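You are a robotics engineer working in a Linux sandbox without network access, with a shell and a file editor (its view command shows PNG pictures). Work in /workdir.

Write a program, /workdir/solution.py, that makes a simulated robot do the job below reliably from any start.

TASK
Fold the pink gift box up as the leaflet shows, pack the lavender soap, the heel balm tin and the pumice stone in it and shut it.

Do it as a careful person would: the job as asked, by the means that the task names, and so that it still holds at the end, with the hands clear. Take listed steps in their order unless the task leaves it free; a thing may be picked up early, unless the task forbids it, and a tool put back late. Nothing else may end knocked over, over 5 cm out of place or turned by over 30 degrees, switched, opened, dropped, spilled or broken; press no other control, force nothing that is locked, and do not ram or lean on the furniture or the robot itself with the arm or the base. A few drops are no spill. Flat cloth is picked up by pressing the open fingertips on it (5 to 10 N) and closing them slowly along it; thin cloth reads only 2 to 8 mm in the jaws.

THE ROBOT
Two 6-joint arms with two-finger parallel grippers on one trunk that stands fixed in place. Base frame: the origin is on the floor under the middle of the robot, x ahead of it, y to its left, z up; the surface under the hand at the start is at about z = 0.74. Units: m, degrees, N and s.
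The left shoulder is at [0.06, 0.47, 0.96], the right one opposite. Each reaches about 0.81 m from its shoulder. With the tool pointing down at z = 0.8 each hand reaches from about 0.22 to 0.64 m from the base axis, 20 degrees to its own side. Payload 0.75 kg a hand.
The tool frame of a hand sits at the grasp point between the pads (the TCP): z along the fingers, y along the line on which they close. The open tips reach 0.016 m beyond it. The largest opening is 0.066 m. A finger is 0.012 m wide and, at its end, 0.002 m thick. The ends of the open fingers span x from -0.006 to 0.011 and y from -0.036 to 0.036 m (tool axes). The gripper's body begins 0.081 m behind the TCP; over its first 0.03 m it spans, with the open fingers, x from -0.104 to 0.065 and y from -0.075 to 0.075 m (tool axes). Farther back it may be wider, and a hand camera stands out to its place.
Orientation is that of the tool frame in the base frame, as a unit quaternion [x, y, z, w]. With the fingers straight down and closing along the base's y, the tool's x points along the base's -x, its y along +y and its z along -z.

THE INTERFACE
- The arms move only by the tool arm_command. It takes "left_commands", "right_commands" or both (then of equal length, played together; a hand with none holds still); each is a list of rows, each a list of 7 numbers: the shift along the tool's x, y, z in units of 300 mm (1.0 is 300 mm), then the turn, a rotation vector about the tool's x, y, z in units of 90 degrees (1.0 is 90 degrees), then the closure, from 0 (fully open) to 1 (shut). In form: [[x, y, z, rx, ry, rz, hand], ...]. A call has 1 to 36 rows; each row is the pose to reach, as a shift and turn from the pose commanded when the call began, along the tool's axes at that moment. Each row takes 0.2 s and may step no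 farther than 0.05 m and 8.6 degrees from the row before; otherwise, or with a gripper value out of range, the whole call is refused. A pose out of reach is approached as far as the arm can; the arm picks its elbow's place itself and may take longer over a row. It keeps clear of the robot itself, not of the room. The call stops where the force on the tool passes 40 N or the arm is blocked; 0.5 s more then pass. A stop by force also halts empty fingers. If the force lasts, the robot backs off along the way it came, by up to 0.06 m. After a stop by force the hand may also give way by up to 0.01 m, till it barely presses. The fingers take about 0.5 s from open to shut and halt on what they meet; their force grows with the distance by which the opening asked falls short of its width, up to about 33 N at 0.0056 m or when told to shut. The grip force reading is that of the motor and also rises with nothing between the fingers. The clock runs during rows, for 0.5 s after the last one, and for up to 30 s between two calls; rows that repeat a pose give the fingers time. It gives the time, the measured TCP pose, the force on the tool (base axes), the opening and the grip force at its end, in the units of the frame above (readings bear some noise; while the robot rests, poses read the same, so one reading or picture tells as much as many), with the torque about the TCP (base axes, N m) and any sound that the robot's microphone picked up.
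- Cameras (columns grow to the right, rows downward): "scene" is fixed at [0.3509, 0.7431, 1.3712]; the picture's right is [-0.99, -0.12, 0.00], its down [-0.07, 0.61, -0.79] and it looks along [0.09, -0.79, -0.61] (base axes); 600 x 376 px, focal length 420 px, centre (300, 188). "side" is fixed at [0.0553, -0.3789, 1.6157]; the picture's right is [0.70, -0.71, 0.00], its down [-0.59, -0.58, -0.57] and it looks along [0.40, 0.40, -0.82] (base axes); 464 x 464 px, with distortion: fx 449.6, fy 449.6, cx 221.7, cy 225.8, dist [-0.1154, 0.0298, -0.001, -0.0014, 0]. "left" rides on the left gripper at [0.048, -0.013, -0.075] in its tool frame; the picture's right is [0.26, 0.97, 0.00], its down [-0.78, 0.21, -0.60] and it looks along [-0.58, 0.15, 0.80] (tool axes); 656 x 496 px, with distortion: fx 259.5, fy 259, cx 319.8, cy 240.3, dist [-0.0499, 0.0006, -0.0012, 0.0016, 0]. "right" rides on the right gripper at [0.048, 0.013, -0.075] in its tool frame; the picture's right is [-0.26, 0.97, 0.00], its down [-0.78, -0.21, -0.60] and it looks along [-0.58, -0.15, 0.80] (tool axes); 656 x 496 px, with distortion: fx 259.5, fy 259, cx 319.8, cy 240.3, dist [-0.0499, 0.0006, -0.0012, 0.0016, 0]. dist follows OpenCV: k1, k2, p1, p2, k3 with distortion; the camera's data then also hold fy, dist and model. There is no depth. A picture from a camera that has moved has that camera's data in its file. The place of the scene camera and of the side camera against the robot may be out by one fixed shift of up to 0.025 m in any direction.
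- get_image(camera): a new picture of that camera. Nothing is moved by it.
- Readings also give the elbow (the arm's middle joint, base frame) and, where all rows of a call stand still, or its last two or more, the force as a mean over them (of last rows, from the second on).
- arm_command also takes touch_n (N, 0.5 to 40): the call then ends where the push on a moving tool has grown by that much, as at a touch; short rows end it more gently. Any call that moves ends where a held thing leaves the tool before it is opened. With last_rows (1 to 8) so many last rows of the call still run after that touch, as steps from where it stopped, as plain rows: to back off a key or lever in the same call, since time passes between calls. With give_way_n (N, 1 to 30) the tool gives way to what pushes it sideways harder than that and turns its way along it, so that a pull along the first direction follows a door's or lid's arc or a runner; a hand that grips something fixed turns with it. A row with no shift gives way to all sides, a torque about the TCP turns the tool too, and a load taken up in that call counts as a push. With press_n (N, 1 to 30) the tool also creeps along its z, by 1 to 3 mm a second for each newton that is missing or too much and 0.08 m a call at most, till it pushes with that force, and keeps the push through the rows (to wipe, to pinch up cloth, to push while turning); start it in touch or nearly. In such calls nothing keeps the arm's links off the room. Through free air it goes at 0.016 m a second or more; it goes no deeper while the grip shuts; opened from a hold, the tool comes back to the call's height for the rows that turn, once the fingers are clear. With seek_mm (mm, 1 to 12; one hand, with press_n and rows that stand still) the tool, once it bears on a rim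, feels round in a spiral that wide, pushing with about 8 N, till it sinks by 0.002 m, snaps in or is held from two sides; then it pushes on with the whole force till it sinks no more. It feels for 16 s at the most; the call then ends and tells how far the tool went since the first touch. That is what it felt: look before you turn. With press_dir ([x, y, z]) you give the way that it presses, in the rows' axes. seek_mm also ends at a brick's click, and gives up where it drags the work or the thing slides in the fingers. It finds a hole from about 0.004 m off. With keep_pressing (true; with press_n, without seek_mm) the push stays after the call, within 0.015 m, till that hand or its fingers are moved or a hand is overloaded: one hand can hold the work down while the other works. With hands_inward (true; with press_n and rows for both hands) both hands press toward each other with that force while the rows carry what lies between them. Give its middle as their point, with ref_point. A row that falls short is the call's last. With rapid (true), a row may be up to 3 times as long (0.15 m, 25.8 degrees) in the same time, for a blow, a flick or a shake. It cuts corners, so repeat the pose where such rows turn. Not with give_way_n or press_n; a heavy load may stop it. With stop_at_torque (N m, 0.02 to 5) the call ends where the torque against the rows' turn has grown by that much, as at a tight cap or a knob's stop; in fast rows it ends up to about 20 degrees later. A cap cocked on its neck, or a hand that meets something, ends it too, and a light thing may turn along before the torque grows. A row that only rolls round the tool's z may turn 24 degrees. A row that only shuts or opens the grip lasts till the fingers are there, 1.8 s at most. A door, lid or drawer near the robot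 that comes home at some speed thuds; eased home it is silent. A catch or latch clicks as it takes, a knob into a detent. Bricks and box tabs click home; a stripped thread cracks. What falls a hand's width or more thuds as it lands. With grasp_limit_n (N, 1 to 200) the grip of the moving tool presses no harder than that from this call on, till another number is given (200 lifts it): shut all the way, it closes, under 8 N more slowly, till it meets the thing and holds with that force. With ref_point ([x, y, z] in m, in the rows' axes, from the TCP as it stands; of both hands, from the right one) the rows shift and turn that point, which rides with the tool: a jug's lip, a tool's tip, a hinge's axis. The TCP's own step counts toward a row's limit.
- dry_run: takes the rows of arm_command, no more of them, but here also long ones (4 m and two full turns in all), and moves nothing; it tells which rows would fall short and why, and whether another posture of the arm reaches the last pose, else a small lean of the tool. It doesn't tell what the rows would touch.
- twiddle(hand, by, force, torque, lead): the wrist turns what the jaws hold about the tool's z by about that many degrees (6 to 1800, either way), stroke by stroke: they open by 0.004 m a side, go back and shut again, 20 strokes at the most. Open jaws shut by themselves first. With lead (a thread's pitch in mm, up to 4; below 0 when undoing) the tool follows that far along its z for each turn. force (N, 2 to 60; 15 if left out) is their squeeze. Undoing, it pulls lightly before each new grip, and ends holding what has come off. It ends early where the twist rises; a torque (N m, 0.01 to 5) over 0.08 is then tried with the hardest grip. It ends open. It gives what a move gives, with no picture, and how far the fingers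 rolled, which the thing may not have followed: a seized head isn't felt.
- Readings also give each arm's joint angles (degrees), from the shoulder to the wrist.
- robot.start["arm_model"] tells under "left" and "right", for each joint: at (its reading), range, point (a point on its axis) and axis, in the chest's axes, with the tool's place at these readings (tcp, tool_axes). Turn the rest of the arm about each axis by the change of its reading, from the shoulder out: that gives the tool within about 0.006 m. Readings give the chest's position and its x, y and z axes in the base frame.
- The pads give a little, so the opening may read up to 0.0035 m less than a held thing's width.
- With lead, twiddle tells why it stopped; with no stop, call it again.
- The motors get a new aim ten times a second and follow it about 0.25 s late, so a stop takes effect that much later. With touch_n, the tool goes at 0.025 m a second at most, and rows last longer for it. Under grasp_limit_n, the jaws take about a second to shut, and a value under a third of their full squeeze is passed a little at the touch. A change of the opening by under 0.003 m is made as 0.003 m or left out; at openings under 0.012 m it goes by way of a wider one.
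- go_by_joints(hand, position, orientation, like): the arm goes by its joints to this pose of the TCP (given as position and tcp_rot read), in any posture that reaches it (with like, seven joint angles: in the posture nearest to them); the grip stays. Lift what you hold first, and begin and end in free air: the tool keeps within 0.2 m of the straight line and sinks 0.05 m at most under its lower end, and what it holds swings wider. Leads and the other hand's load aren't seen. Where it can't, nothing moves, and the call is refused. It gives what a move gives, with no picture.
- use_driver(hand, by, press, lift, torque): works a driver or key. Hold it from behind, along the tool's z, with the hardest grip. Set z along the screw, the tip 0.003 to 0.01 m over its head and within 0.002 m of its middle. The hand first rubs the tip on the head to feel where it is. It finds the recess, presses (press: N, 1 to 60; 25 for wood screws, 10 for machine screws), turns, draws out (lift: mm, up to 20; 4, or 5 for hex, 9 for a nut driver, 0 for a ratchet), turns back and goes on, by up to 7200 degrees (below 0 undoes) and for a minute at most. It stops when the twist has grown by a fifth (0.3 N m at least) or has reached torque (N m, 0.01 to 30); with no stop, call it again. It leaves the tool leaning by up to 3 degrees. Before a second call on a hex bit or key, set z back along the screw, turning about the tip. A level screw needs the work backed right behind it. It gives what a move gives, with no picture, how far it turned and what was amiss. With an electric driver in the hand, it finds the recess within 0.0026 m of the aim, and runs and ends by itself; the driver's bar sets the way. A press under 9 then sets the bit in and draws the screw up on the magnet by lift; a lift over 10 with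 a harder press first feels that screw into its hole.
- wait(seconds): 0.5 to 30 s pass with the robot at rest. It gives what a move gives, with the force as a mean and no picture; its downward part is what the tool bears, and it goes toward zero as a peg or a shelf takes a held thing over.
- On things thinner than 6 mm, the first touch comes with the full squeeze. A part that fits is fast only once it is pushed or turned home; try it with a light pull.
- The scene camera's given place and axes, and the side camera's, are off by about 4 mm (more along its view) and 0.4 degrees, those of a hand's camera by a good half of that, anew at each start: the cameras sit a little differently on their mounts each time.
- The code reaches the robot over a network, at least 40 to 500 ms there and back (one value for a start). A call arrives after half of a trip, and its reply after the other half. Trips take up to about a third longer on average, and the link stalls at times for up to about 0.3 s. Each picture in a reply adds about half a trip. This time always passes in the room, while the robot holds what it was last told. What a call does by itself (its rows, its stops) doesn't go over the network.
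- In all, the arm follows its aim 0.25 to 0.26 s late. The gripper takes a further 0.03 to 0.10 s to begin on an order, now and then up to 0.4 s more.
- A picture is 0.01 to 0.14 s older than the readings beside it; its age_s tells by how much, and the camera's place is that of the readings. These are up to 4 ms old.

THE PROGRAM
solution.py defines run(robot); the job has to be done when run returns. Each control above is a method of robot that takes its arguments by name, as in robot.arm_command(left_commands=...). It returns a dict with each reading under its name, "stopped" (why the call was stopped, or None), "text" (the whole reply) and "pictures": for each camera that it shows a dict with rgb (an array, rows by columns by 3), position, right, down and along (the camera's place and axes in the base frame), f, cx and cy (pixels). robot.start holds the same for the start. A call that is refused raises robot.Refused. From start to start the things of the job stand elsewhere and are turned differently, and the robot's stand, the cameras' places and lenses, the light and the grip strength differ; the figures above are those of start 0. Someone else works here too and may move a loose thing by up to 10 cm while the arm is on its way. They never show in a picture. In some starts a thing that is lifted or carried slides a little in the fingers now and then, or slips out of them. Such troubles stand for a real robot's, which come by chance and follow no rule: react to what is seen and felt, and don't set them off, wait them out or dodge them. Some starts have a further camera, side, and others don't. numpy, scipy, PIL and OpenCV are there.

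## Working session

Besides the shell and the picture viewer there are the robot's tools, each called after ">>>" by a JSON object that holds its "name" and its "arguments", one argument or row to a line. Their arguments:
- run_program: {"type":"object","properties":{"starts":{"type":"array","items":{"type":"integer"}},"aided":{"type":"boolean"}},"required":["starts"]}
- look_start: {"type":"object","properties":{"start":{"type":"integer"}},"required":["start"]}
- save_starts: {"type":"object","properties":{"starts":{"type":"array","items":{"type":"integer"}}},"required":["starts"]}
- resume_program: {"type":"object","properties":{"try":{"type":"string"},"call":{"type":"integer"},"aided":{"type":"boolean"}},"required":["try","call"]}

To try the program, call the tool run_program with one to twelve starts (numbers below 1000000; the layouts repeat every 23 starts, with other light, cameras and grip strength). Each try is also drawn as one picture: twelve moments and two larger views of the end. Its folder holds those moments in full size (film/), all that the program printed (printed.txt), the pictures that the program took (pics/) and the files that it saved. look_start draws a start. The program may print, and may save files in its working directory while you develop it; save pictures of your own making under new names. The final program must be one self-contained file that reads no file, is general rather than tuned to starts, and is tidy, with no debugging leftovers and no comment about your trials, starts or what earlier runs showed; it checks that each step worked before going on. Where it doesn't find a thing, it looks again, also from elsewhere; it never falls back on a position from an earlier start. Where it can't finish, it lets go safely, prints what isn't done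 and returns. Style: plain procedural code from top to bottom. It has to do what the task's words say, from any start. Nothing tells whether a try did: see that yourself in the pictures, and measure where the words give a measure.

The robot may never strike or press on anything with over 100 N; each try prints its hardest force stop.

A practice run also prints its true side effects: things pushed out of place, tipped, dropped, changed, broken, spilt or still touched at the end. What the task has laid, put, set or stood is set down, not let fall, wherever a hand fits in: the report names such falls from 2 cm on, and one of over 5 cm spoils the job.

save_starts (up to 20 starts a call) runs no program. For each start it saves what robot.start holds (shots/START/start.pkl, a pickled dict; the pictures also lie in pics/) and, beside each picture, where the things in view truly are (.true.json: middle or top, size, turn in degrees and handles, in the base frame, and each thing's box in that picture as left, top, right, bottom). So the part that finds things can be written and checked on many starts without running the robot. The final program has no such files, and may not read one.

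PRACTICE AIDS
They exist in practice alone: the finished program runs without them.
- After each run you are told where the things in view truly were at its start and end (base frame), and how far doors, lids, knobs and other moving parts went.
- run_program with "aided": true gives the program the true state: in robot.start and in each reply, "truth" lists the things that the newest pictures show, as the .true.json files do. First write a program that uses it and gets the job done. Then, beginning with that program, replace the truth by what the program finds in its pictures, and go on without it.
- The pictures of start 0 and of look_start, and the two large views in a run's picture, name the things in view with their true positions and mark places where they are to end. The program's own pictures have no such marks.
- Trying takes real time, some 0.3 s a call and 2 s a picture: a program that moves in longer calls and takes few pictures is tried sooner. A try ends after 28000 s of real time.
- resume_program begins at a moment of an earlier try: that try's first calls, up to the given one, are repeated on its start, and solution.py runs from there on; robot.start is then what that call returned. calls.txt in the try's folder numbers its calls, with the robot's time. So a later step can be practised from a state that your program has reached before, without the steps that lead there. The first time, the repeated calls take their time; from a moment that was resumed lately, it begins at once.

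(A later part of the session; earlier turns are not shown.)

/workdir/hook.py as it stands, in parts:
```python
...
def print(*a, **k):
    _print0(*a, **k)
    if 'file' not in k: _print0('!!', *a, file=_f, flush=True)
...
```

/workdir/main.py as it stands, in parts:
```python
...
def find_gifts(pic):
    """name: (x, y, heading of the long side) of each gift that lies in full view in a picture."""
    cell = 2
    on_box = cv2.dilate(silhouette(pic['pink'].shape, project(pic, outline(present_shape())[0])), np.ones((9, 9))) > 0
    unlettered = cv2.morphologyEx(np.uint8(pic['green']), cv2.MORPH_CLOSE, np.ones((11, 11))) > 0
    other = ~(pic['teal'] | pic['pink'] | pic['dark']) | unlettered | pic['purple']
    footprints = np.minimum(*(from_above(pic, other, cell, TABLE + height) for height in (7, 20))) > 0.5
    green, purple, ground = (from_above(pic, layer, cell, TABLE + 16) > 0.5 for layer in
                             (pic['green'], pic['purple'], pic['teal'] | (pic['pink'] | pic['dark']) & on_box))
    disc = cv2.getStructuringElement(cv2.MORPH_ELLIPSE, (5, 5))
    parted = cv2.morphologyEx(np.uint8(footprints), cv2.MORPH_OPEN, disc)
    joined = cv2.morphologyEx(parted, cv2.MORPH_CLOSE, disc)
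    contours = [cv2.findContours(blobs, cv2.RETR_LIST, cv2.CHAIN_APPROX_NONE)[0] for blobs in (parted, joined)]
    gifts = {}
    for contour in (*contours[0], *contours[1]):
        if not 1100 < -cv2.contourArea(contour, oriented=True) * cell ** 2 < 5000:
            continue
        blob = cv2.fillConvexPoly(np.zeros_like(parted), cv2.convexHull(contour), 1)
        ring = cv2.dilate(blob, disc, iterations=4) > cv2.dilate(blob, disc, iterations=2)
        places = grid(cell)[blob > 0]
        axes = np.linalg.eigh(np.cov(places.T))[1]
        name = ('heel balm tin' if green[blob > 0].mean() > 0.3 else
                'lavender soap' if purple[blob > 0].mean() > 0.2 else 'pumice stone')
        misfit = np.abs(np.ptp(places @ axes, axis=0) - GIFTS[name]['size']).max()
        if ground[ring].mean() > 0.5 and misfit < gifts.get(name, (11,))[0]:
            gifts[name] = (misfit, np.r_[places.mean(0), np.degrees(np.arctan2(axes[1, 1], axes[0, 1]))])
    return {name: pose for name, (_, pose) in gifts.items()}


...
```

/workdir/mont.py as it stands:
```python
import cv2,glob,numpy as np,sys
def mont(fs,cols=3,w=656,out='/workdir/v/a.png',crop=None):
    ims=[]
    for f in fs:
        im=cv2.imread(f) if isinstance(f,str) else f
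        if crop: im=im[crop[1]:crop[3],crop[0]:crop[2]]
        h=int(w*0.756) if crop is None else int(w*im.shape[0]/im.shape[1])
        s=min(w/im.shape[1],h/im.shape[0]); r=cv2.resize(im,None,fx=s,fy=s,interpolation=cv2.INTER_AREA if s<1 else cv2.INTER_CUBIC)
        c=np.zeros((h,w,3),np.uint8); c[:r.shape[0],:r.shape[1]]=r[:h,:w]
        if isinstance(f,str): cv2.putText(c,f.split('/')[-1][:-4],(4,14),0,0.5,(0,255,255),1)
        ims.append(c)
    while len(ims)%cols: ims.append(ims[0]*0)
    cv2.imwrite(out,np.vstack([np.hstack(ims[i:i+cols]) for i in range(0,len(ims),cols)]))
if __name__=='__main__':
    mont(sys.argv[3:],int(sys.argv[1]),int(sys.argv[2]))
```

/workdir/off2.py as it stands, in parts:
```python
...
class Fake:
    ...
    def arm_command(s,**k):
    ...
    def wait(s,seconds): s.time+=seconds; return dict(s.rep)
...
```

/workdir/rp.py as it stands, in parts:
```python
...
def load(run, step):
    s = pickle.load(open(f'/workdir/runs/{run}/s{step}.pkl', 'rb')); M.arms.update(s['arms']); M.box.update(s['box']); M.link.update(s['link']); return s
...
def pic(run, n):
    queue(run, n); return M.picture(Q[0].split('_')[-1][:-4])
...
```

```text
truly, at the start (base frame, m): pink gift box middle [0.475, -0.033, 0.741], turned 7.0 degrees; lavender soap middle [0.549, -0.254, 0.752], turned -112.0 degrees; pink gift box inside top [0.475, -0.032, 0.743], turned 7.0 degrees; heel balm tin middle [0.441, -0.303, 0.752], turned -92.0 degrees; pumice stone middle [0.304, -0.288, 0.751], turned -97.0 degrees; pink gift box left side middle [0.36, -0.047, 0.741], turned to 0.0 degrees (shut 90.0, open 0.0); pink gift box left back ear middle [0.349, 0.053, 0.741], turned to 0.0 degrees (shut 90.0, open 0.0); pink gift box left front ear middle [0.372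, -0.148, 0.741], turned to -0.0 degrees (shut 90.0, open 0.0); pink gift box left lid wing middle [0.347, 0.152, 0.741], turned to 0.0 degrees (shut 90.0, open 0.0); pink gift box back wall middle [0.464, 0.067, 0.741], turned to -0.0 degrees (shut 90.0, open 0.0); pink gift box front wall middle [0.487, -0.133, 0.741], turned to -0.0 degrees (shut 90.0, open 0.0); pink gift box wall top middle [0.49, -0.161, 0.741], turned to -0.0 degrees (shut 90.0, open 0.0); pink gift box lid middle [0.452, 0.162, 0.741], turned to 0.0 degrees (shut 90.0, open 0.0); pink gift box inner wall middle [0.493, -0.187, 0.741], turned to 0.0 degrees (shut 90.0, open 0.0); pink gift box right side middle [0.59, -0.02, 0.741], turned to 0.0 degrees (shut 90.0, open 0.0); pink gift box right back ear middle [0.578, 0.08, 0.741], turned to 0.0 degrees (shut 90.0, open 0.0)
truly, at the end (base frame, m): pink gift box middle [0.376, -0.03, 0.741], turned 1.0 degrees; lavender soap middle [0.378, 0.002, 0.755], turned 1.0 degrees; pink gift box inside top [0.376, -0.028, 0.743], turned 1.0 degrees; heel balm tin middle [0.333, -0.052, 0.755], turned -95.0 degrees; pumice stone middle [0.415, -0.052, 0.754], turned 0.0 degrees; pink gift box wall top middle [0.377, -0.103, 0.79], turned to 90.3 degrees (shut 90.0, open 0.0); pink gift box front wall middle [0.377, -0.106, 0.766], turned to 89.4 degrees (shut 90.0, open 0.0); pink gift box inner wall middle [0.377, -0.099, 0.766], turned to 88.9 degrees (shut 90.0, open 0.0); pink gift box lid flap middle [0.377, -0.095, 0.768], turned to 86.2 degrees (shut 90.0, open 0.0); pink gift box right front ear middle [0.439, -0.102, 0.766], turned to 89.6 degrees (shut 90.0, open 0.0); pink gift box left front ear middle [0.314, -0.104, 0.766], turned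 to 89.6 degrees (shut 90.0, open 0.0); pink gift box lid middle [0.376, -0.023, 0.788], turned to 93.5 degrees (shut 90.0, open 0.0); pink gift box right lid wing middle [0.461, -0.025, 0.77], turned to 97.7 degrees (shut 90.0, open 0.0); pink gift box back wall middle [0.376, 0.048, 0.766], turned to 87.4 degrees (shut 90.0, open 0.0); pink gift box right side middle [0.468, -0.029, 0.766], turned to 89.6 degrees (shut 90.0, open 0.0); pink gift box left lid wing middle [0.29, -0.026, 0.77], turned to 93.1 degrees (shut 90.0, open 0.0)
truly, parts that move: pink gift box left side turns from 90 (shut) to 0 (open) degrees: 0 at the start, 0 to 146.7 on the way, 89.6 at the end; pink gift box left back ear turns from 90 (shut) to 0 (open) degrees: 0 at the start, -27.9 to 147.4 on the way, 90 at the end; pink gift box left front ear turns from 90 (shut) to 0 (open) degrees: -0 at the start, -27.9 to 147.5 on the way, 89.6 at the end; pink gift box left lid wing turns from 90 (shut) to 0 (open) degrees: 0 at the start, 0 to 158.4 on the way, 93.1 at the end; pink gift box back wall turns from 90 (shut) to 0 (open) degrees: -0 at the start, -2.2 to 90.5 on the way, 87.4 at the end; pink gift box front wall turns from 90 (shut) to 0 (open) degrees: -0 at the start, -0 to 90.7 on the way, 89.4 at the end; pink gift box wall top turns from 90 (shut) to 0 (open) degrees: -0 at the start, -0 to 97.7 on the way, 90.3 at the end; pink gift box lid turns from 90 (shut) to 0 (open) degrees: 0 at the start, -1 to 93.5 on the way, 93.5 at the end
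The box is folded, packed and shut.

start 152: the program ran to its end; ended at 952 s after 542 calls; force stops 0; side effects: none; picture: runs/059_start152/film.png
truly, at the start (base frame, m): pink gift box middle [0.39, -0.014, 0.741], turned 3.0 degrees; lavender soap middle [0.563, -0.291, 0.752], turned -104.0 degrees; pink gift box inside top [0.39, -0.013, 0.743], turned 3.0 degrees; heel balm tin middle [0.486, -0.278, 0.752], turned -87.0 degrees; pumice stone middle [0.404, -0.253, 0.751], turned -79.0 degrees; pink gift box back wall middle [0.385, 0.086, 0.741], turned to -0.0 degrees (shut 90.0, open 0.0); pink gift box left side middle [0.275, -0.021, 0.741], turned to 0.0 degrees (shut 90.0, open 0.0); pink gift box left back ear middle [0.269, 0.079, 0.741], turned to 0.0 degrees (shut 90.0, open 0.0); pink gift box front wall middle [0.396, -0.115, 0.741], turned to -0.0 degrees (shut 90.0, open 0.0); pink gift box left front ear middle [0.281, -0.123, 0.741], turned to -0.0 degrees (shut 90.0, open 0.0); pink gift box right side middle [0.506, -0.008, 0.741], turned to 0.0 degrees (shut 90.0, open 0.0); pink gift box lid middle [0.379, 0.182, 0.741], turned to 0.0 degrees (shut 90.0, open 0.0); pink gift box wall top middle [0.398, -0.142, 0.741], turned to -0.0 degrees (shut 90.0, open 0.0); pink gift box right back ear middle [0.5, 0.092, 0.741], turned to 0.0 degrees (shut 90.0, open 0.0); pink gift box left lid wing middle [0.274, 0.179, 0.741], turned to 0.0 degrees (shut 90.0, open 0.0); pink gift box inner wall middle [0.399, -0.169, 0.741], turned to 0.0 degrees (shut 90.0, open 0.0)
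truly, at the end (base frame, m): pink gift box middle [0.378, -0.036, 0.741], turned 1.0 degrees; lavender soap middle [0.512, -0.236, 0.763], turned -130.0 degrees; pink gift box inside top [0.378, -0.034, 0.743], turned 1.0 degrees; heel balm tin middle [0.335, -0.056, 0.755], turned -87.0 degrees; pumice stone middle [0.418, -0.057, 0.754], turned 0.0 degrees; pink gift box lid flap middle [0.376, 0.226, 0.817], turned to 65.9 degrees (shut 90.0, open 0.0); pink gift box wall top middle [0.379, -0.11, 0.789], turned to 92.0 degrees (shut 90.0, open 0.0); pink gift box right lid wing middle [0.461, 0.153, 0.795], turned to 99.0 degrees (shut 90.0, open 0.0); pink gift box lid middle [0.377, 0.155, 0.777], turned to -1.0 degrees (shut 90.0, open 0.0); pink gift box left lid wing middle [0.29, 0.152, 0.795], turned to 92.6 degrees (shut 90.0, open 0.0); pink gift box front wall middle [0.379, -0.113, 0.766], turned to 89.4 degrees (shut 90.0, open 0.0); pink gift box inner wall middle [0.379, -0.106, 0.766], turned to 87.2 degrees (shut 90.0, open 0.0); pink gift box right front ear middle [0.442, -0.109, 0.766], turned to 89.6 degrees (shut 90.0, open 0.0); pink gift box left front ear middle [0.317, -0.11, 0.766], turned to 89.6 degrees (shut 90.0, open 0.0); pink gift box right side middle [0.47, -0.035, 0.766], turned to 89.5 degrees (shut 90.0, open 0.0); pink gift box left side middle [0.287, -0.037, 0.766], turned to 89.6 degrees (shut 90.0, open 0.0)
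truly, parts that move: pink gift box back wall turns from 90 (shut) to 0 (open) degrees: -0 at the start, -0.6 to 24.8 on the way, 17.7 at the end; pink gift box left side turns from 90 (shut) to 0 (open) degrees: 0 at the start, 0 to 150.2 on the way, 89.6 at the end; pink gift box left back ear turns from 90 (shut) to 0 (open) degrees: 0 at the start, -42.3 to 147.3 on the way, 84.7 at the end; pink gift box front wall turns from 90 (shut) to 0 (open) degrees: -0 at the start, -0 to 90.6 on the way, 89.4 at the end; pink gift box left front ear turns from 90 (shut) to 0 (open) degrees: -0 at the start, -42.4 to 147.9 on the way, 89.6 at the end; pink gift box right side turns from 90 (shut) to 0 (open) degrees: 0 at the start, 0 to 146.6 on the way, 89.5 at the end; pink gift box lid turns from 90 (shut) to 0 (open) degrees: 0 at the start, -1.7 to 1.5 on the way, -1 at the end; pink gift box wall top turns from 90 (shut) to 0 (open) degrees: -0 at the start, -0 to 97.9 on the way, 92 at the end
packing the lavender soap: the fingers missed the lavender soap
packing the lavender soap: the lavender soap is not where it was seen
packing the lavender soap: the lavender soap is not where it was seen
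packing the lavender soap: the lavender soap is not where it was seen
packing the lavender soap: the lavender soap is not where it was seen
Stopped at: packing the lavender soap. Not done: packing the gifts, shutting the box

start 155: the program ran to its end; ended at 1044 s after 515 calls; force stops 0; side effects: none; picture: runs/059_start155/film.png
truly, at the start (base frame, m): pink gift box middle [0.459, 0.005, 0.741], turned -17.0 degrees; lavender soap middle [0.587, -0.311, 0.752], turned -90.0 degrees; pink gift box inside top [0.459, 0.007, 0.743], turned -17.0 degrees; heel balm tin middle [0.493, -0.271, 0.752], turned -67.0 degrees; pumice stone middle [0.361, -0.238, 0.751], turned -113.0 degrees; pink gift box left side middle [0.348, 0.038, 0.741], turned to 0.0 degrees (shut 90.0, open 0.0); pink gift box left front ear middle [0.319, -0.06, 0.741], turned to -0.0 degrees (shut 90.0, open 0.0); pink gift box inner wall middle [0.414, -0.143, 0.741], turned to 0.0 degrees (shut 90.0, open 0.0); pink gift box left back ear middle [0.377, 0.134, 0.741], turned to 0.0 degrees (shut 90.0, open 0.0); pink gift box wall top middle [0.422, -0.118, 0.741], turned to -0.0 degrees (shut 90.0, open 0.0); pink gift box front wall middle [0.43, -0.091, 0.741], turned to -0.0 degrees (shut 90.0, open 0.0); pink gift box back wall middle [0.488, 0.102, 0.741], turned to -0.0 degrees (shut 90.0, open 0.0); pink gift box left lid wing middle [0.415, 0.226, 0.741], turned to 0.0 degrees (shut 90.0, open 0.0); pink gift box right front ear middle [0.54, -0.126, 0.741], turned to -0.0 degrees (shut 90.0, open 0.0); pink gift box lid middle [0.515, 0.193, 0.741], turned to 0.0 degrees (shut 90.0, open 0.0); pink gift box right side middle [0.57, -0.028,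 0.741], turned to 0.0 degrees (shut 90.0, open 0.0)
truly, at the end (base frame, m): pink gift box middle [0.377, -0.024, 0.741], turned 1.0 degrees; lavender soap middle [0.376, 0.008, 0.755], turned 1.0 degrees; pink gift box inside top [0.377, -0.023, 0.743], turned 1.0 degrees; heel balm tin middle [0.332, -0.046, 0.755], turned -69.0 degrees; pumice stone middle [0.413, -0.048, 0.754], turned -2.0 degrees; pink gift box wall top middle [0.378, -0.098, 0.789], turned to 90.8 degrees (shut 90.0, open 0.0); pink gift box front wall middle [0.378, -0.101, 0.766], turned to 89.4 degrees (shut 90.0, open 0.0); pink gift box inner wall middle [0.377, -0.094, 0.766], turned to 88.4 degrees (shut 90.0, open 0.0); pink gift box lid flap middle [0.377, -0.09, 0.768], turned to 86.5 degrees (shut 90.0, open 0.0); pink gift box left front ear middle [0.315, -0.099, 0.766], turned to 89.6 degrees (shut 90.0, open 0.0); pink gift box lid middle [0.376, -0.017, 0.789], turned to 93.2 degrees (shut 90.0, open 0.0); pink gift box right lid wing middle [0.461, -0.019, 0.771], turned to 98.0 degrees (shut 90.0, open 0.0); pink gift box back wall middle [0.376, 0.053, 0.766], turned to 87.4 degrees (shut 90.0, open 0.0); pink gift box right side middle [0.468, -0.023, 0.766], turned to 89.8 degrees (shut 90.0, open 0.0); pink gift box left lid wing middle [0.29, -0.021, 0.77], turned to 92.2 degrees (shut 90.0, open 0.0); pink gift box left side middle [0.285, -0.025, 0.766], turned to 89.7 degrees (shut 90.0, open 0.0)
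truly, parts that move: pink gift box left side turns from 90 (shut) to 0 (open) degrees: 0 at the start, 0 to 146.6 on the way, 89.7 at the end; pink gift box left front ear turns from 90 (shut) to 0 (open) degrees: -0 at the start, -27.9 to 148.1 on the way, 89.6 at the end; pink gift box inner wall turns from 90 (shut) to 0 (open) degrees: 0 at the start, 0 to 109.4 on the way, 88.4 at the end; pink gift box left back ear turns from 90 (shut) to 0 (open) degrees: 0 at the start, -27.9 to 147 on the way, 90 at the end; pink gift box wall top turns from 90 (shut) to 0 (open) degrees: -0 at the start, -0 to 98.3 on the way, 90.8 at the end; pink gift box front wall turns from 90 (shut) to 0 (open) degrees: -0 at the start, -0 to 90.6 on the way, 89.4 at the end; pink gift box back wall turns from 90 (shut) to 0 (open) degrees: -0 at the start, -0.1 to 90.5 on the way, 87.4 at the end; pink gift box left lid wing turns from 90 (shut) to 0 (open) degrees: 0 at the start, 0 to 156.5 on the way, 92.2 at the end
The box is folded, packed and shut.

start 160: the program ran to its end; ended at 1059 s after 524 calls; force stops 0; side effects: none; picture: runs/059_start160/film.png
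truly, at the start (base frame, m): pink gift box middle [0.404, 0.026, 0.741], turned -9.0 degrees; lavender soap middle [0.577, -0.302, 0.752], turned -63.0 degrees; pink gift box inside top [0.404, 0.028, 0.743], turned -9.0 degrees; heel balm tin middle [0.478, -0.222, 0.752], turned -87.0 degrees; pumice stone middle [0.372, -0.285, 0.751], turned -115.0 degrees; pink gift box left side middle [0.29, 0.045, 0.741], turned to 0.0 degrees (shut 90.0, open 0.0); pink gift box front wall middle [0.388, -0.074, 0.741], turned to -0.0 degrees (shut 90.0, open 0.0); pink gift box left front ear middle [0.273, -0.056, 0.741], turned to -0.0 degrees (shut 90.0, open 0.0); pink gift box wall top middle [0.383, -0.101, 0.741], turned to -0.0 degrees (shut 90.0, open 0.0); pink gift box back wall middle [0.421, 0.125, 0.741], turned to -0.0 degrees (shut 90.0, open 0.0); pink gift box left back ear middle [0.307, 0.144, 0.741], turned to 0.0 degrees (shut 90.0, open 0.0); pink gift box inner wall middle [0.379, -0.127, 0.741], turned to 0.0 degrees (shut 90.0, open 0.0); pink gift box right side middle [0.518, 0.007, 0.741], turned to 0.0 degrees (shut 90.0, open 0.0); pink gift box right front ear middle [0.501, -0.094, 0.741], turned to -0.0 degrees (shut 90.0, open 0.0); pink gift box right back ear middle [0.534, 0.106, 0.741], turned to 0.0 degrees (shut 90.0, open 0.0); pink gift box lid middle [0.436, 0.22, 0.741], turned to 0.0 degrees (shut 90.0, open 0.0)
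truly, at the end (base frame, m): pink gift box middle [0.378, -0.033, 0.741], turned 1.0 degrees; lavender soap middle [0.374, 0.0, 0.755], turned 2.0 degrees; pink gift box inside top [0.378, -0.031, 0.743], turned 1.0 degrees; heel balm tin middle [0.333, -0.054, 0.755], turned -86.0 degrees; pumice stone middle [0.414, -0.055, 0.754], turned -1.0 degrees; pink gift box wall top middle [0.379, -0.106, 0.79], turned to 89.5 degrees (shut 90.0, open 0.0); pink gift box front wall middle [0.379, -0.11, 0.766], turned to 89.4 degrees (shut 90.0, open 0.0); pink gift box inner wall middle [0.379, -0.102, 0.766], turned to 89.6 degrees (shut 90.0, open 0.0); pink gift box lid flap middle [0.379, -0.098, 0.768], turned to 86.4 degrees (shut 90.0, open 0.0); pink gift box right front ear middle [0.442, -0.105, 0.766], turned to 89.6 degrees (shut 90.0, open 0.0); pink gift box left front ear middle [0.317, -0.107, 0.766], turned to 89.6 degrees (shut 90.0, open 0.0); pink gift box lid middle [0.378, -0.026, 0.789], turned to 93.3 degrees (shut 90.0, open 0.0); pink gift box right lid wing middle [0.462, -0.027, 0.77], turned to 99.2 degrees (shut 90.0, open 0.0); pink gift box right side middle [0.47, -0.032, 0.766], turned to 89.6 degrees (shut 90.0, open 0.0); pink gift box left lid wing middle [0.292, -0.03, 0.77], turned to 92.6 degrees (shut 90.0, open 0.0); pink gift box left side middle [0.287, -0.034, 0.766], turned to 89.6 degrees (shut 90.0, open 0.0)
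truly, parts that move: pink gift box left side turns from 90 (shut) to 0 (open) degrees: 0 at the start, 0 to 145.9 on the way, 89.6 at the end; pink gift box front wall turns from 90 (shut) to 0 (open) degrees: -0 at the start, -0 to 90.8 on the way, 89.4 at the end; pink gift box left front ear turns from 90 (shut) to 0 (open) degrees: -0 at the start, -27.1 to 148 on the way, 89.6 at the end; pink gift box wall top turns from 90 (shut) to 0 (open) degrees: -0 at the start, -0 to 98.6 on the way, 89.5 at the end; pink gift box back wall turns from 90 (shut) to 0 (open) degrees: -0 at the start, -1 to 90.5 on the way, 90.5 at the end; pink gift box left back ear turns from 90 (shut) to 0 (open) degrees: 0 at the start, -27.1 to 148.4 on the way, 90 at the end; pink gift box inner wall turns from 90 (shut) to 0 (open) degrees: 0 at the start, 0 to 108.7 on the way, 89.6 at the end; pink gift box right side turns from 90 (shut) to 0 (open) degrees: 0 at the start, 0 to 145.2 on the way, 89.6 at the end
packing the pumice stone: the pumice stone is not where it was seen
The box is folded, packed and shut.
```

```bash
cd /workdir && cat off3.py | head -60; ls runs/059_start152/pics | grep png | awk -F_ '$1>455' | tr '\n' ' '; sed -n 462,500p runs/059_start152/calls.txt | tr '\n' ';'
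```

```text
"reach sweep over the corners of the placing tolerance"
import off2,sys,itertools,io,contextlib
import main as M, numpy as np
off2.metrics=lambda Q,card=None:{}; off2.cardpts=lambda:None
import importlib
k=float(sys.argv[2])
for c in itertools.product((-1,1),repeat=3):
    saved=dict(vars(M)); d=np.array(c)*[9,13,4]*k
    M.bring=lambda goal:M.box.update(pose=np.array(goal)+d)
    out=io.StringIO()
    ach=M.achieve
    def once(what,place,hinges,done,action,*a):
        try:
            if place is not None: M.bring(place)
            action(*a)
        except M.Trouble as t: print('XX',what,t); M.back_off()
        M.survey(hinges)
    M.achieve=once
    with contextlib.redirect_stdout(out): off2.offline(int(sys.argv[1]))
    vars(M).update(saved)
    print(d,*[l for l in out.getvalue().split('\n') if l.startswith(('XX','Stop','Back','step','turn'))],sep='\n   ',flush=True)
460_right.png 462_scene.png 463_left.png 464_right.png 465_right.png 470_right.png 476_scene.png 477_left.png 481_right.png 483_scene.png 484_left.png 485_right.png 486_right.png 490_right.png 501_scene.png 502_left.png 503_right.png 504_right.png 505_left.png 507_right.png 509_right.png 513_right.png 517_scene.png 518_left.png 519_right.png 520_right.png 521_left.png 523_right.png 525_right.png 530_right.png 534_scene.png 535_left.png 536_right.png 537_right.png 538_left.png 540_right.png 542_right.png 546_right.png 550_scene.png 551_left.png 552_right.png 553_right.png 554_left.png 556_right.png 558_right.png 562_right.png 566_scene.png 567_left.png 568_right.png 462 853.5 s get_image;463 854.8 s arm_command;464 855.6 s arm_command;465 856.4 s arm_command;466 857.8 s arm_command;467 858.6 s arm_command;468 861.1 s arm_command;469 863.7 s arm_command;470 865.2 s arm_command;471 869.2 s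 arm_command;472 873.5 s arm_command;473 873.6 s get_image;474 873.8 s get_image;475 873.9 s get_image;476 874.3 s get_image;477 874.6 s get_image;478 876.7 s arm_command;479 876.8 s get_image;480 879.6 s arm_command;481 879.7 s get_image;482 880.9 s arm_command;483 883.6 s arm_command;484 884.6 s arm_command;485 884.7 s get_image;486 886.3 s arm_command;487 889.6 s arm_command;488 892.2 s arm_command;489 892.3 s get_image;490 892.5 s get_image;491 892.7 s get_image;492 893.0 s get_image;493 893.3 s get_image;494 895.5 s arm_command;495 895.6 s get_image;496 898.4 s arm_command;497 898.5 s get_image;498 899.8 s arm_command;499 902.5 s arm_command;500 903.5 s arm_command;
```

```bash
cd /workdir/runs/059_start152/pics; python3 /workdir/mont.py 2 640 486_right.png 490_right.png 504_right.png 513_right.png; cd /workdir; sed -n 452,462p runs/059_start152/calls.txt | tr '\n' ';'; grep -n "table" off2.py | head
```

```text
452 843.5 s arm_command;453 843.6 s get_image;454 846.2 s arm_command;455 846.3 s get_image;456 846.5 s get_image;457 846.6 s get_image;458 846.9 s get_image;459 848.1 s arm_command;460 852.4 s arm_command;461 853.4 s arm_command;462 853.5 s get_image;33:        m[k+'.table']=b[:,2].min()-740; m[k+'.platf']=np.linalg.norm(np.maximum(A[:,[0,2]]-[180,833],0),axis=1).min(); m[k+'.leaflet']=LEAF[0].query(np.vstack([A,np.linspace(P[3],P[4],5)]))[0].min()
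39:LIM={'reach':12,'j5':17,'j46':8,'j2':3,'table':20,'platf':20,'leaflet':30,'card':18,'hands':20,'items':8,'arm':20}
75:    def cal(): box.update(pose=np.r_[tb[:2]*1000,np.degrees(np.arctan2(Rb[1,0],Rb[0,0]))],angles=dict.fromkeys(HINGES,0.0),locked=[]); print('box',box['pose']); link['table']=np.array([[-n[0],-n[1],d]])
```

View /workdir/v/a.png

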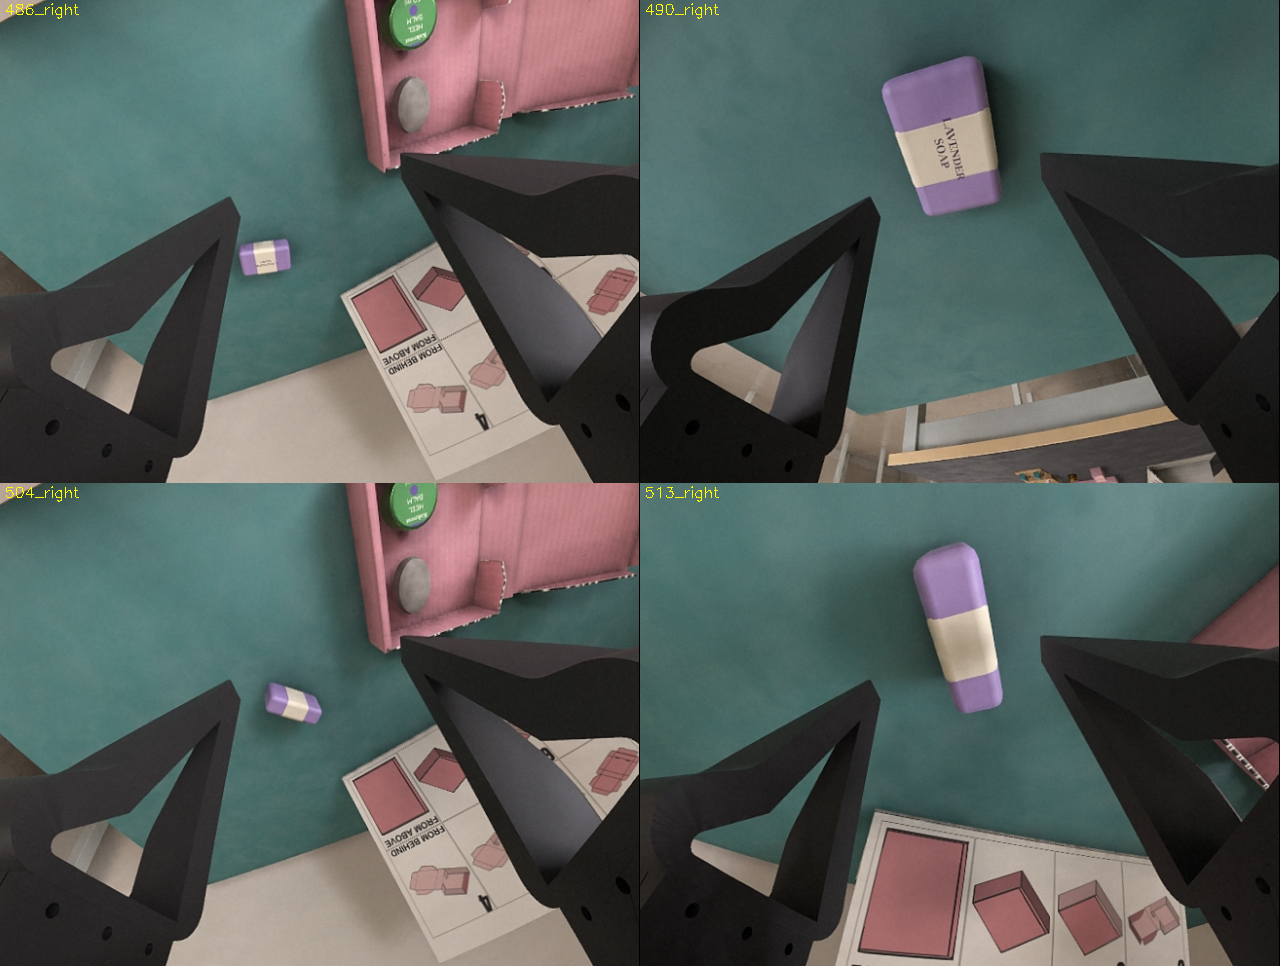

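```bash
cd /workdir && cat > solution.py <<'EOF'
import numpy as np
from scipy.spatial.transform import Rotation
def run(robot):
    def show(r):
        s = [t for t in r.get('truth', []) if 'soap' in t['name']]
        print(r.get('time_s'), r.get('right_position'), r.get('right_ft_force'), [(t['centre'], t['yaw']) for t in s])
    show(robot.start)
    r = robot.wait(seconds=0.5); show(r)
    R = Rotation.from_quat(r['right_tcp_rot']).as_matrix()
    for k in range(7):
        r = robot.arm_command(right_commands=[list(R.T @ [0, 0, -7 / 300]) + [0, 0, 0, 0]]); show(r)
EOF
python3 off3.py 21 1 2>&1 | tail -40
```

```text
[ -9. -13.  -4.]
   XX locking the inner wall the inner wall has sprung back
[ -9. -13.   4.]
   XX locking the inner wall the inner wall has sprung back
[-9. 13. -4.]
   XX locking the inner wall the inner wall has sprung back
[-9. 13.  4.]
   XX locking the inner wall the inner wall has sprung back
   Backing off: the right hand cannot reach [406. -11. 890.]
[  9. -13.  -4.]
   XX folding the far side the left hand cannot reach [530.  49. 782.]
   XX folding the back ears in the left hand cannot reach [486.  42. 789.]
   XX locking the inner wall the inner wall has sprung back
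[  9. -13.   4.]
   XX locking the inner wall the inner wall has sprung back
[ 9. 13. -4.]
   XX locking the inner wall the inner wall has sprung back
   Backing off: the right hand cannot reach [415. -12. 875.]
   XX starting the crease of the flap the right hand cannot reach [314.  37. 977.]
[ 9. 13.  4.]
   XX starting the crease of the near side the right hand cannot reach [505.  14. 860.]
   XX folding the front ears in the right hand cannot reach [469. -29. 789.]
   XX locking the inner wall the right hand cannot reach [420.  -6. 766.]
   Backing off: the right hand cannot reach [424.  -9. 877.]
   XX starting the crease of the far wing the right hand cannot reach [398.  -6. 897.]
```

>>> {"name": "resume_program", "arguments": {
  "try": "059_start152",
  "call": 462,
  "aided": true
}}

```text
start 152: the program ran to its end; ended at 860 s after 8 calls; force stops 0; side effects: none; picture: runs/060_start152/film.png
truly, at the start (base frame, m): pink gift box middle [0.39, -0.014, 0.741], turned 3.0 degrees; lavender soap middle [0.563, -0.291, 0.752], turned -104.0 degrees; pink gift box inside top [0.39, -0.013, 0.743], turned 3.0 degrees; heel balm tin middle [0.486, -0.278, 0.752], turned -87.0 degrees; pumice stone middle [0.404, -0.253, 0.751], turned -79.0 degrees; pink gift box back wall middle [0.385, 0.086, 0.741], turned to -0.0 degrees (shut 90.0, open 0.0); pink gift box left side middle [0.275, -0.021, 0.741], turned to 0.0 degrees (shut 90.0, open 0.0); pink gift box left back ear middle [0.269, 0.079, 0.741], turned to 0.0 degrees (shut 90.0, open 0.0); pink gift box front wall middle [0.396, -0.115, 0.741], turned to -0.0 degrees (shut 90.0, open 0.0); pink gift box left front ear middle [0.281, -0.123, 0.741], turned to -0.0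 degrees (shut 90.0, open 0.0); pink gift box right side middle [0.506, -0.008, 0.741], turned to 0.0 degrees (shut 90.0, open 0.0); pink gift box lid middle [0.379, 0.182, 0.741], turned to 0.0 degrees (shut 90.0, open 0.0); pink gift box wall top middle [0.398, -0.142, 0.741], turned to -0.0 degrees (shut 90.0, open 0.0); pink gift box right back ear middle [0.5, 0.092, 0.741], turned to 0.0 degrees (shut 90.0, open 0.0); pink gift box left lid wing middle [0.274, 0.179, 0.741], turned to 0.0 degrees (shut 90.0, open 0.0); pink gift box inner wall middle [0.399, -0.169, 0.741], turned to 0.0 degrees (shut 90.0, open 0.0)
truly, at the end (base frame, m): pink gift box middle [0.378, -0.036, 0.741], turned 1.0 degrees; lavender soap middle [0.521, -0.244, 0.761], turned -100.0 degrees; pink gift box inside top [0.378, -0.034, 0.743], turned 1.0 degrees; heel balm tin middle [0.335, -0.056, 0.755], turned -87.0 degrees; pumice stone middle [0.418, -0.057, 0.754], turned 0.0 degrees; pink gift box lid flap middle [0.376, 0.226, 0.817], turned to 65.9 degrees (shut 90.0, open 0.0); pink gift box right lid wing middle [0.461, 0.153, 0.795], turned to 99.0 degrees (shut 90.0, open 0.0); pink gift box lid middle [0.377, 0.155, 0.777], turned to -1.0 degrees (shut 90.0, open 0.0); pink gift box right front ear middle [0.442, -0.109, 0.766], turned to 89.6 degrees (shut 90.0, open 0.0); pink gift box left lid wing middle [0.29, 0.152, 0.795], turned to 92.6 degrees (shut 90.0, open 0.0); pink gift box front wall middle [0.379, -0.113, 0.766], turned to 89.4 degrees (shut 90.0, open 0.0); pink gift box wall top middle [0.379, -0.11, 0.789], turned to 92.0 degrees (shut 90.0, open 0.0); pink gift box inner wall middle [0.379, -0.106, 0.766], turned to 87.2 degrees (shut 90.0, open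 0.0); pink gift box right side middle [0.47, -0.035, 0.766], turned to 89.5 degrees (shut 90.0, open 0.0); pink gift box back wall middle [0.377, 0.063, 0.749], turned to 17.7 degrees (shut 90.0, open 0.0); pink gift box right back ear middle [0.443, 0.04, 0.766], turned to 84.2 degrees (shut 90.0, open 0.0)
truly, parts that move: pink gift box back wall turns from 90 (shut) to 0 (open) degrees: -0 at the start, -0.6 to 24.8 on the way, 17.7 at the end; pink gift box left side turns from 90 (shut) to 0 (open) degrees: 0 at the start, 0 to 150.2 on the way, 89.6 at the end; pink gift box left back ear turns from 90 (shut) to 0 (open) degrees: 0 at the start, -42.3 to 147.3 on the way, 84.7 at the end; pink gift box front wall turns from 90 (shut) to 0 (open) degrees: -0 at the start, -0 to 90.6 on the way, 89.4 at the end; pink gift box left front ear turns from 90 (shut) to 0 (open) degrees: -0 at the start, -42.4 to 147.9 on the way, 89.6 at the end; pink gift box right side turns from 90 (shut) to 0 (open) degrees: 0 at the start, 0 to 146.6 on the way, 89.5 at the end; pink gift box lid turns from 90 (shut) to 0 (open) degrees: 0 at the start, -1.7 to 1.5 on the way, -1 at the end; pink gift box wall top turns from 90 (shut) to 0 (open) degrees: -0 at the start, -0 to 97.9 on the way, 92 at the end
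853.5 [0.5624, -0.2988, 0.8143] [1.6, 0.2, 1.7] [([0.554, -0.282, 0.752], -103.0)]
854.7 [0.5625, -0.2988, 0.8143] [1.1, 1.0, 1.8] [([0.514, -0.243, 0.752], -100.0)]
855.5 [0.5627, -0.299, 0.8075] [1.2, 0.7, 1.9] [([0.514, -0.243, 0.752], -100.0)]
856.3 [0.5625, -0.299, 0.8013] [1.8, -0.2, 2.1] [([0.514, -0.243, 0.752], -100.0)]
857.1 [0.5613, -0.2993, 0.7935] [1.3, 1.1, 2.4] [([0.514, -0.243, 0.752], -100.0)]
857.9 [0.5614, -0.2994, 0.7869] [2.0, 1.3, 3.2] [([0.514, -0.243, 0.752], -100.0)]
858.7 [0.5612, -0.2996, 0.7819] [-2.3, -0.7, 5.3] [([0.514, -0.243, 0.752], -100.0)]
859.5 [0.5638, -0.3004, 0.7816] [-4.6, -1.3, 11.7] [([0.515, -0.243, 0.755], -100.0)]
860.3 [0.57, -0.3019, 0.7807] [-1.2, -2.0, 13.9] [([0.52, -0.244, 0.76], -100.0)]
```

```bash
cd /workdir && cat > t7.py <<'EOF'
from rp import *
import inspect
src = inspect.getsource(M.find_gifts).replace("        if ground[ring]", "        if 'soap' in name: print('    ', name, places.mean(0), np.ptp(places @ axes, axis=0), len(places) * 4, round(ground[ring].mean(), 2), round(purple[blob > 0].mean(), 2))\n        if ground[ring]")
exec(src, vars(M))
s = load('047_start14', 19); print(s['link'].keys())
for n in (486,490,504,505,507,509,513,520,523,525,530):
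    print(n); M.find_gifts(pic('059_start152', n))
EOF
python3 t7.py
```

```text
dict_keys(['readings', 'clicks', 'done', 'scene'])
486
     lavender soap [ 562.7 -290.1] [54.6 75.4] 3904 0.87 0.52
     lavender soap [ 562.7 -290.1] [54.6 75.4] 3904 0.87 0.52
490
     lavender soap [ 568.2 -289. ] [48.  74.2] 3412 0.99 0.54
     lavender soap [ 568.2 -289. ] [48.  74.2] 3412 0.99 0.54
504
     lavender soap [ 519.8 -235. ] [42.7 84.9] 3224 1.0 0.55
     lavender soap [ 519.8 -235. ] [42.7 84.9] 3224 1.0 0.55
505
507
     lavender soap [ 524.4 -230. ] [ 42.6 100.9] 3620 1.0 0.57
     lavender soap [ 524.4 -230. ] [ 42.6 100.9] 3620 1.0 0.57
509
     lavender soap [ 516.9 -238.1] [41.2 78.9] 3008 0.88 0.53
     lavender soap [ 516.9 -238.1] [41.2 78.9] 3008 0.88 0.53
513
     lavender soap [ 516. -232.] [31.9 88.3] 2696 1.0 0.52
     lavender soap [ 516. -232.] [31.9 88.3] 2696 1.0 0.52
520
     lavender soap [ 519.6 -235.4] [43.7 83.5] 3236 1.0 0.55
     lavender soap [ 519.6 -235.4] [43.7 83.5] 3236 1.0 0.55
523
     lavender soap [ 524.1 -230.1] [ 43.6 100.8] 3696 1.0 0.57
     lavender soap [ 524.1 -230.1] [ 43.6 100.8] 3696 1.0 0.57
525
     lavender soap [ 516.4 -238.3] [40.5 79.1] 2996 0.89 0.54
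     lavender soap [ 516.4 -238.3] [40.5 79.1] 2996 0.89 0.54
530
     lavender soap [ 516.2 -231.4] [31.9 89.8] 2764 1.0 0.53
     lavender soap [ 516.2 -231.4] [31.9 89.8] 2764 1.0 0.53
```

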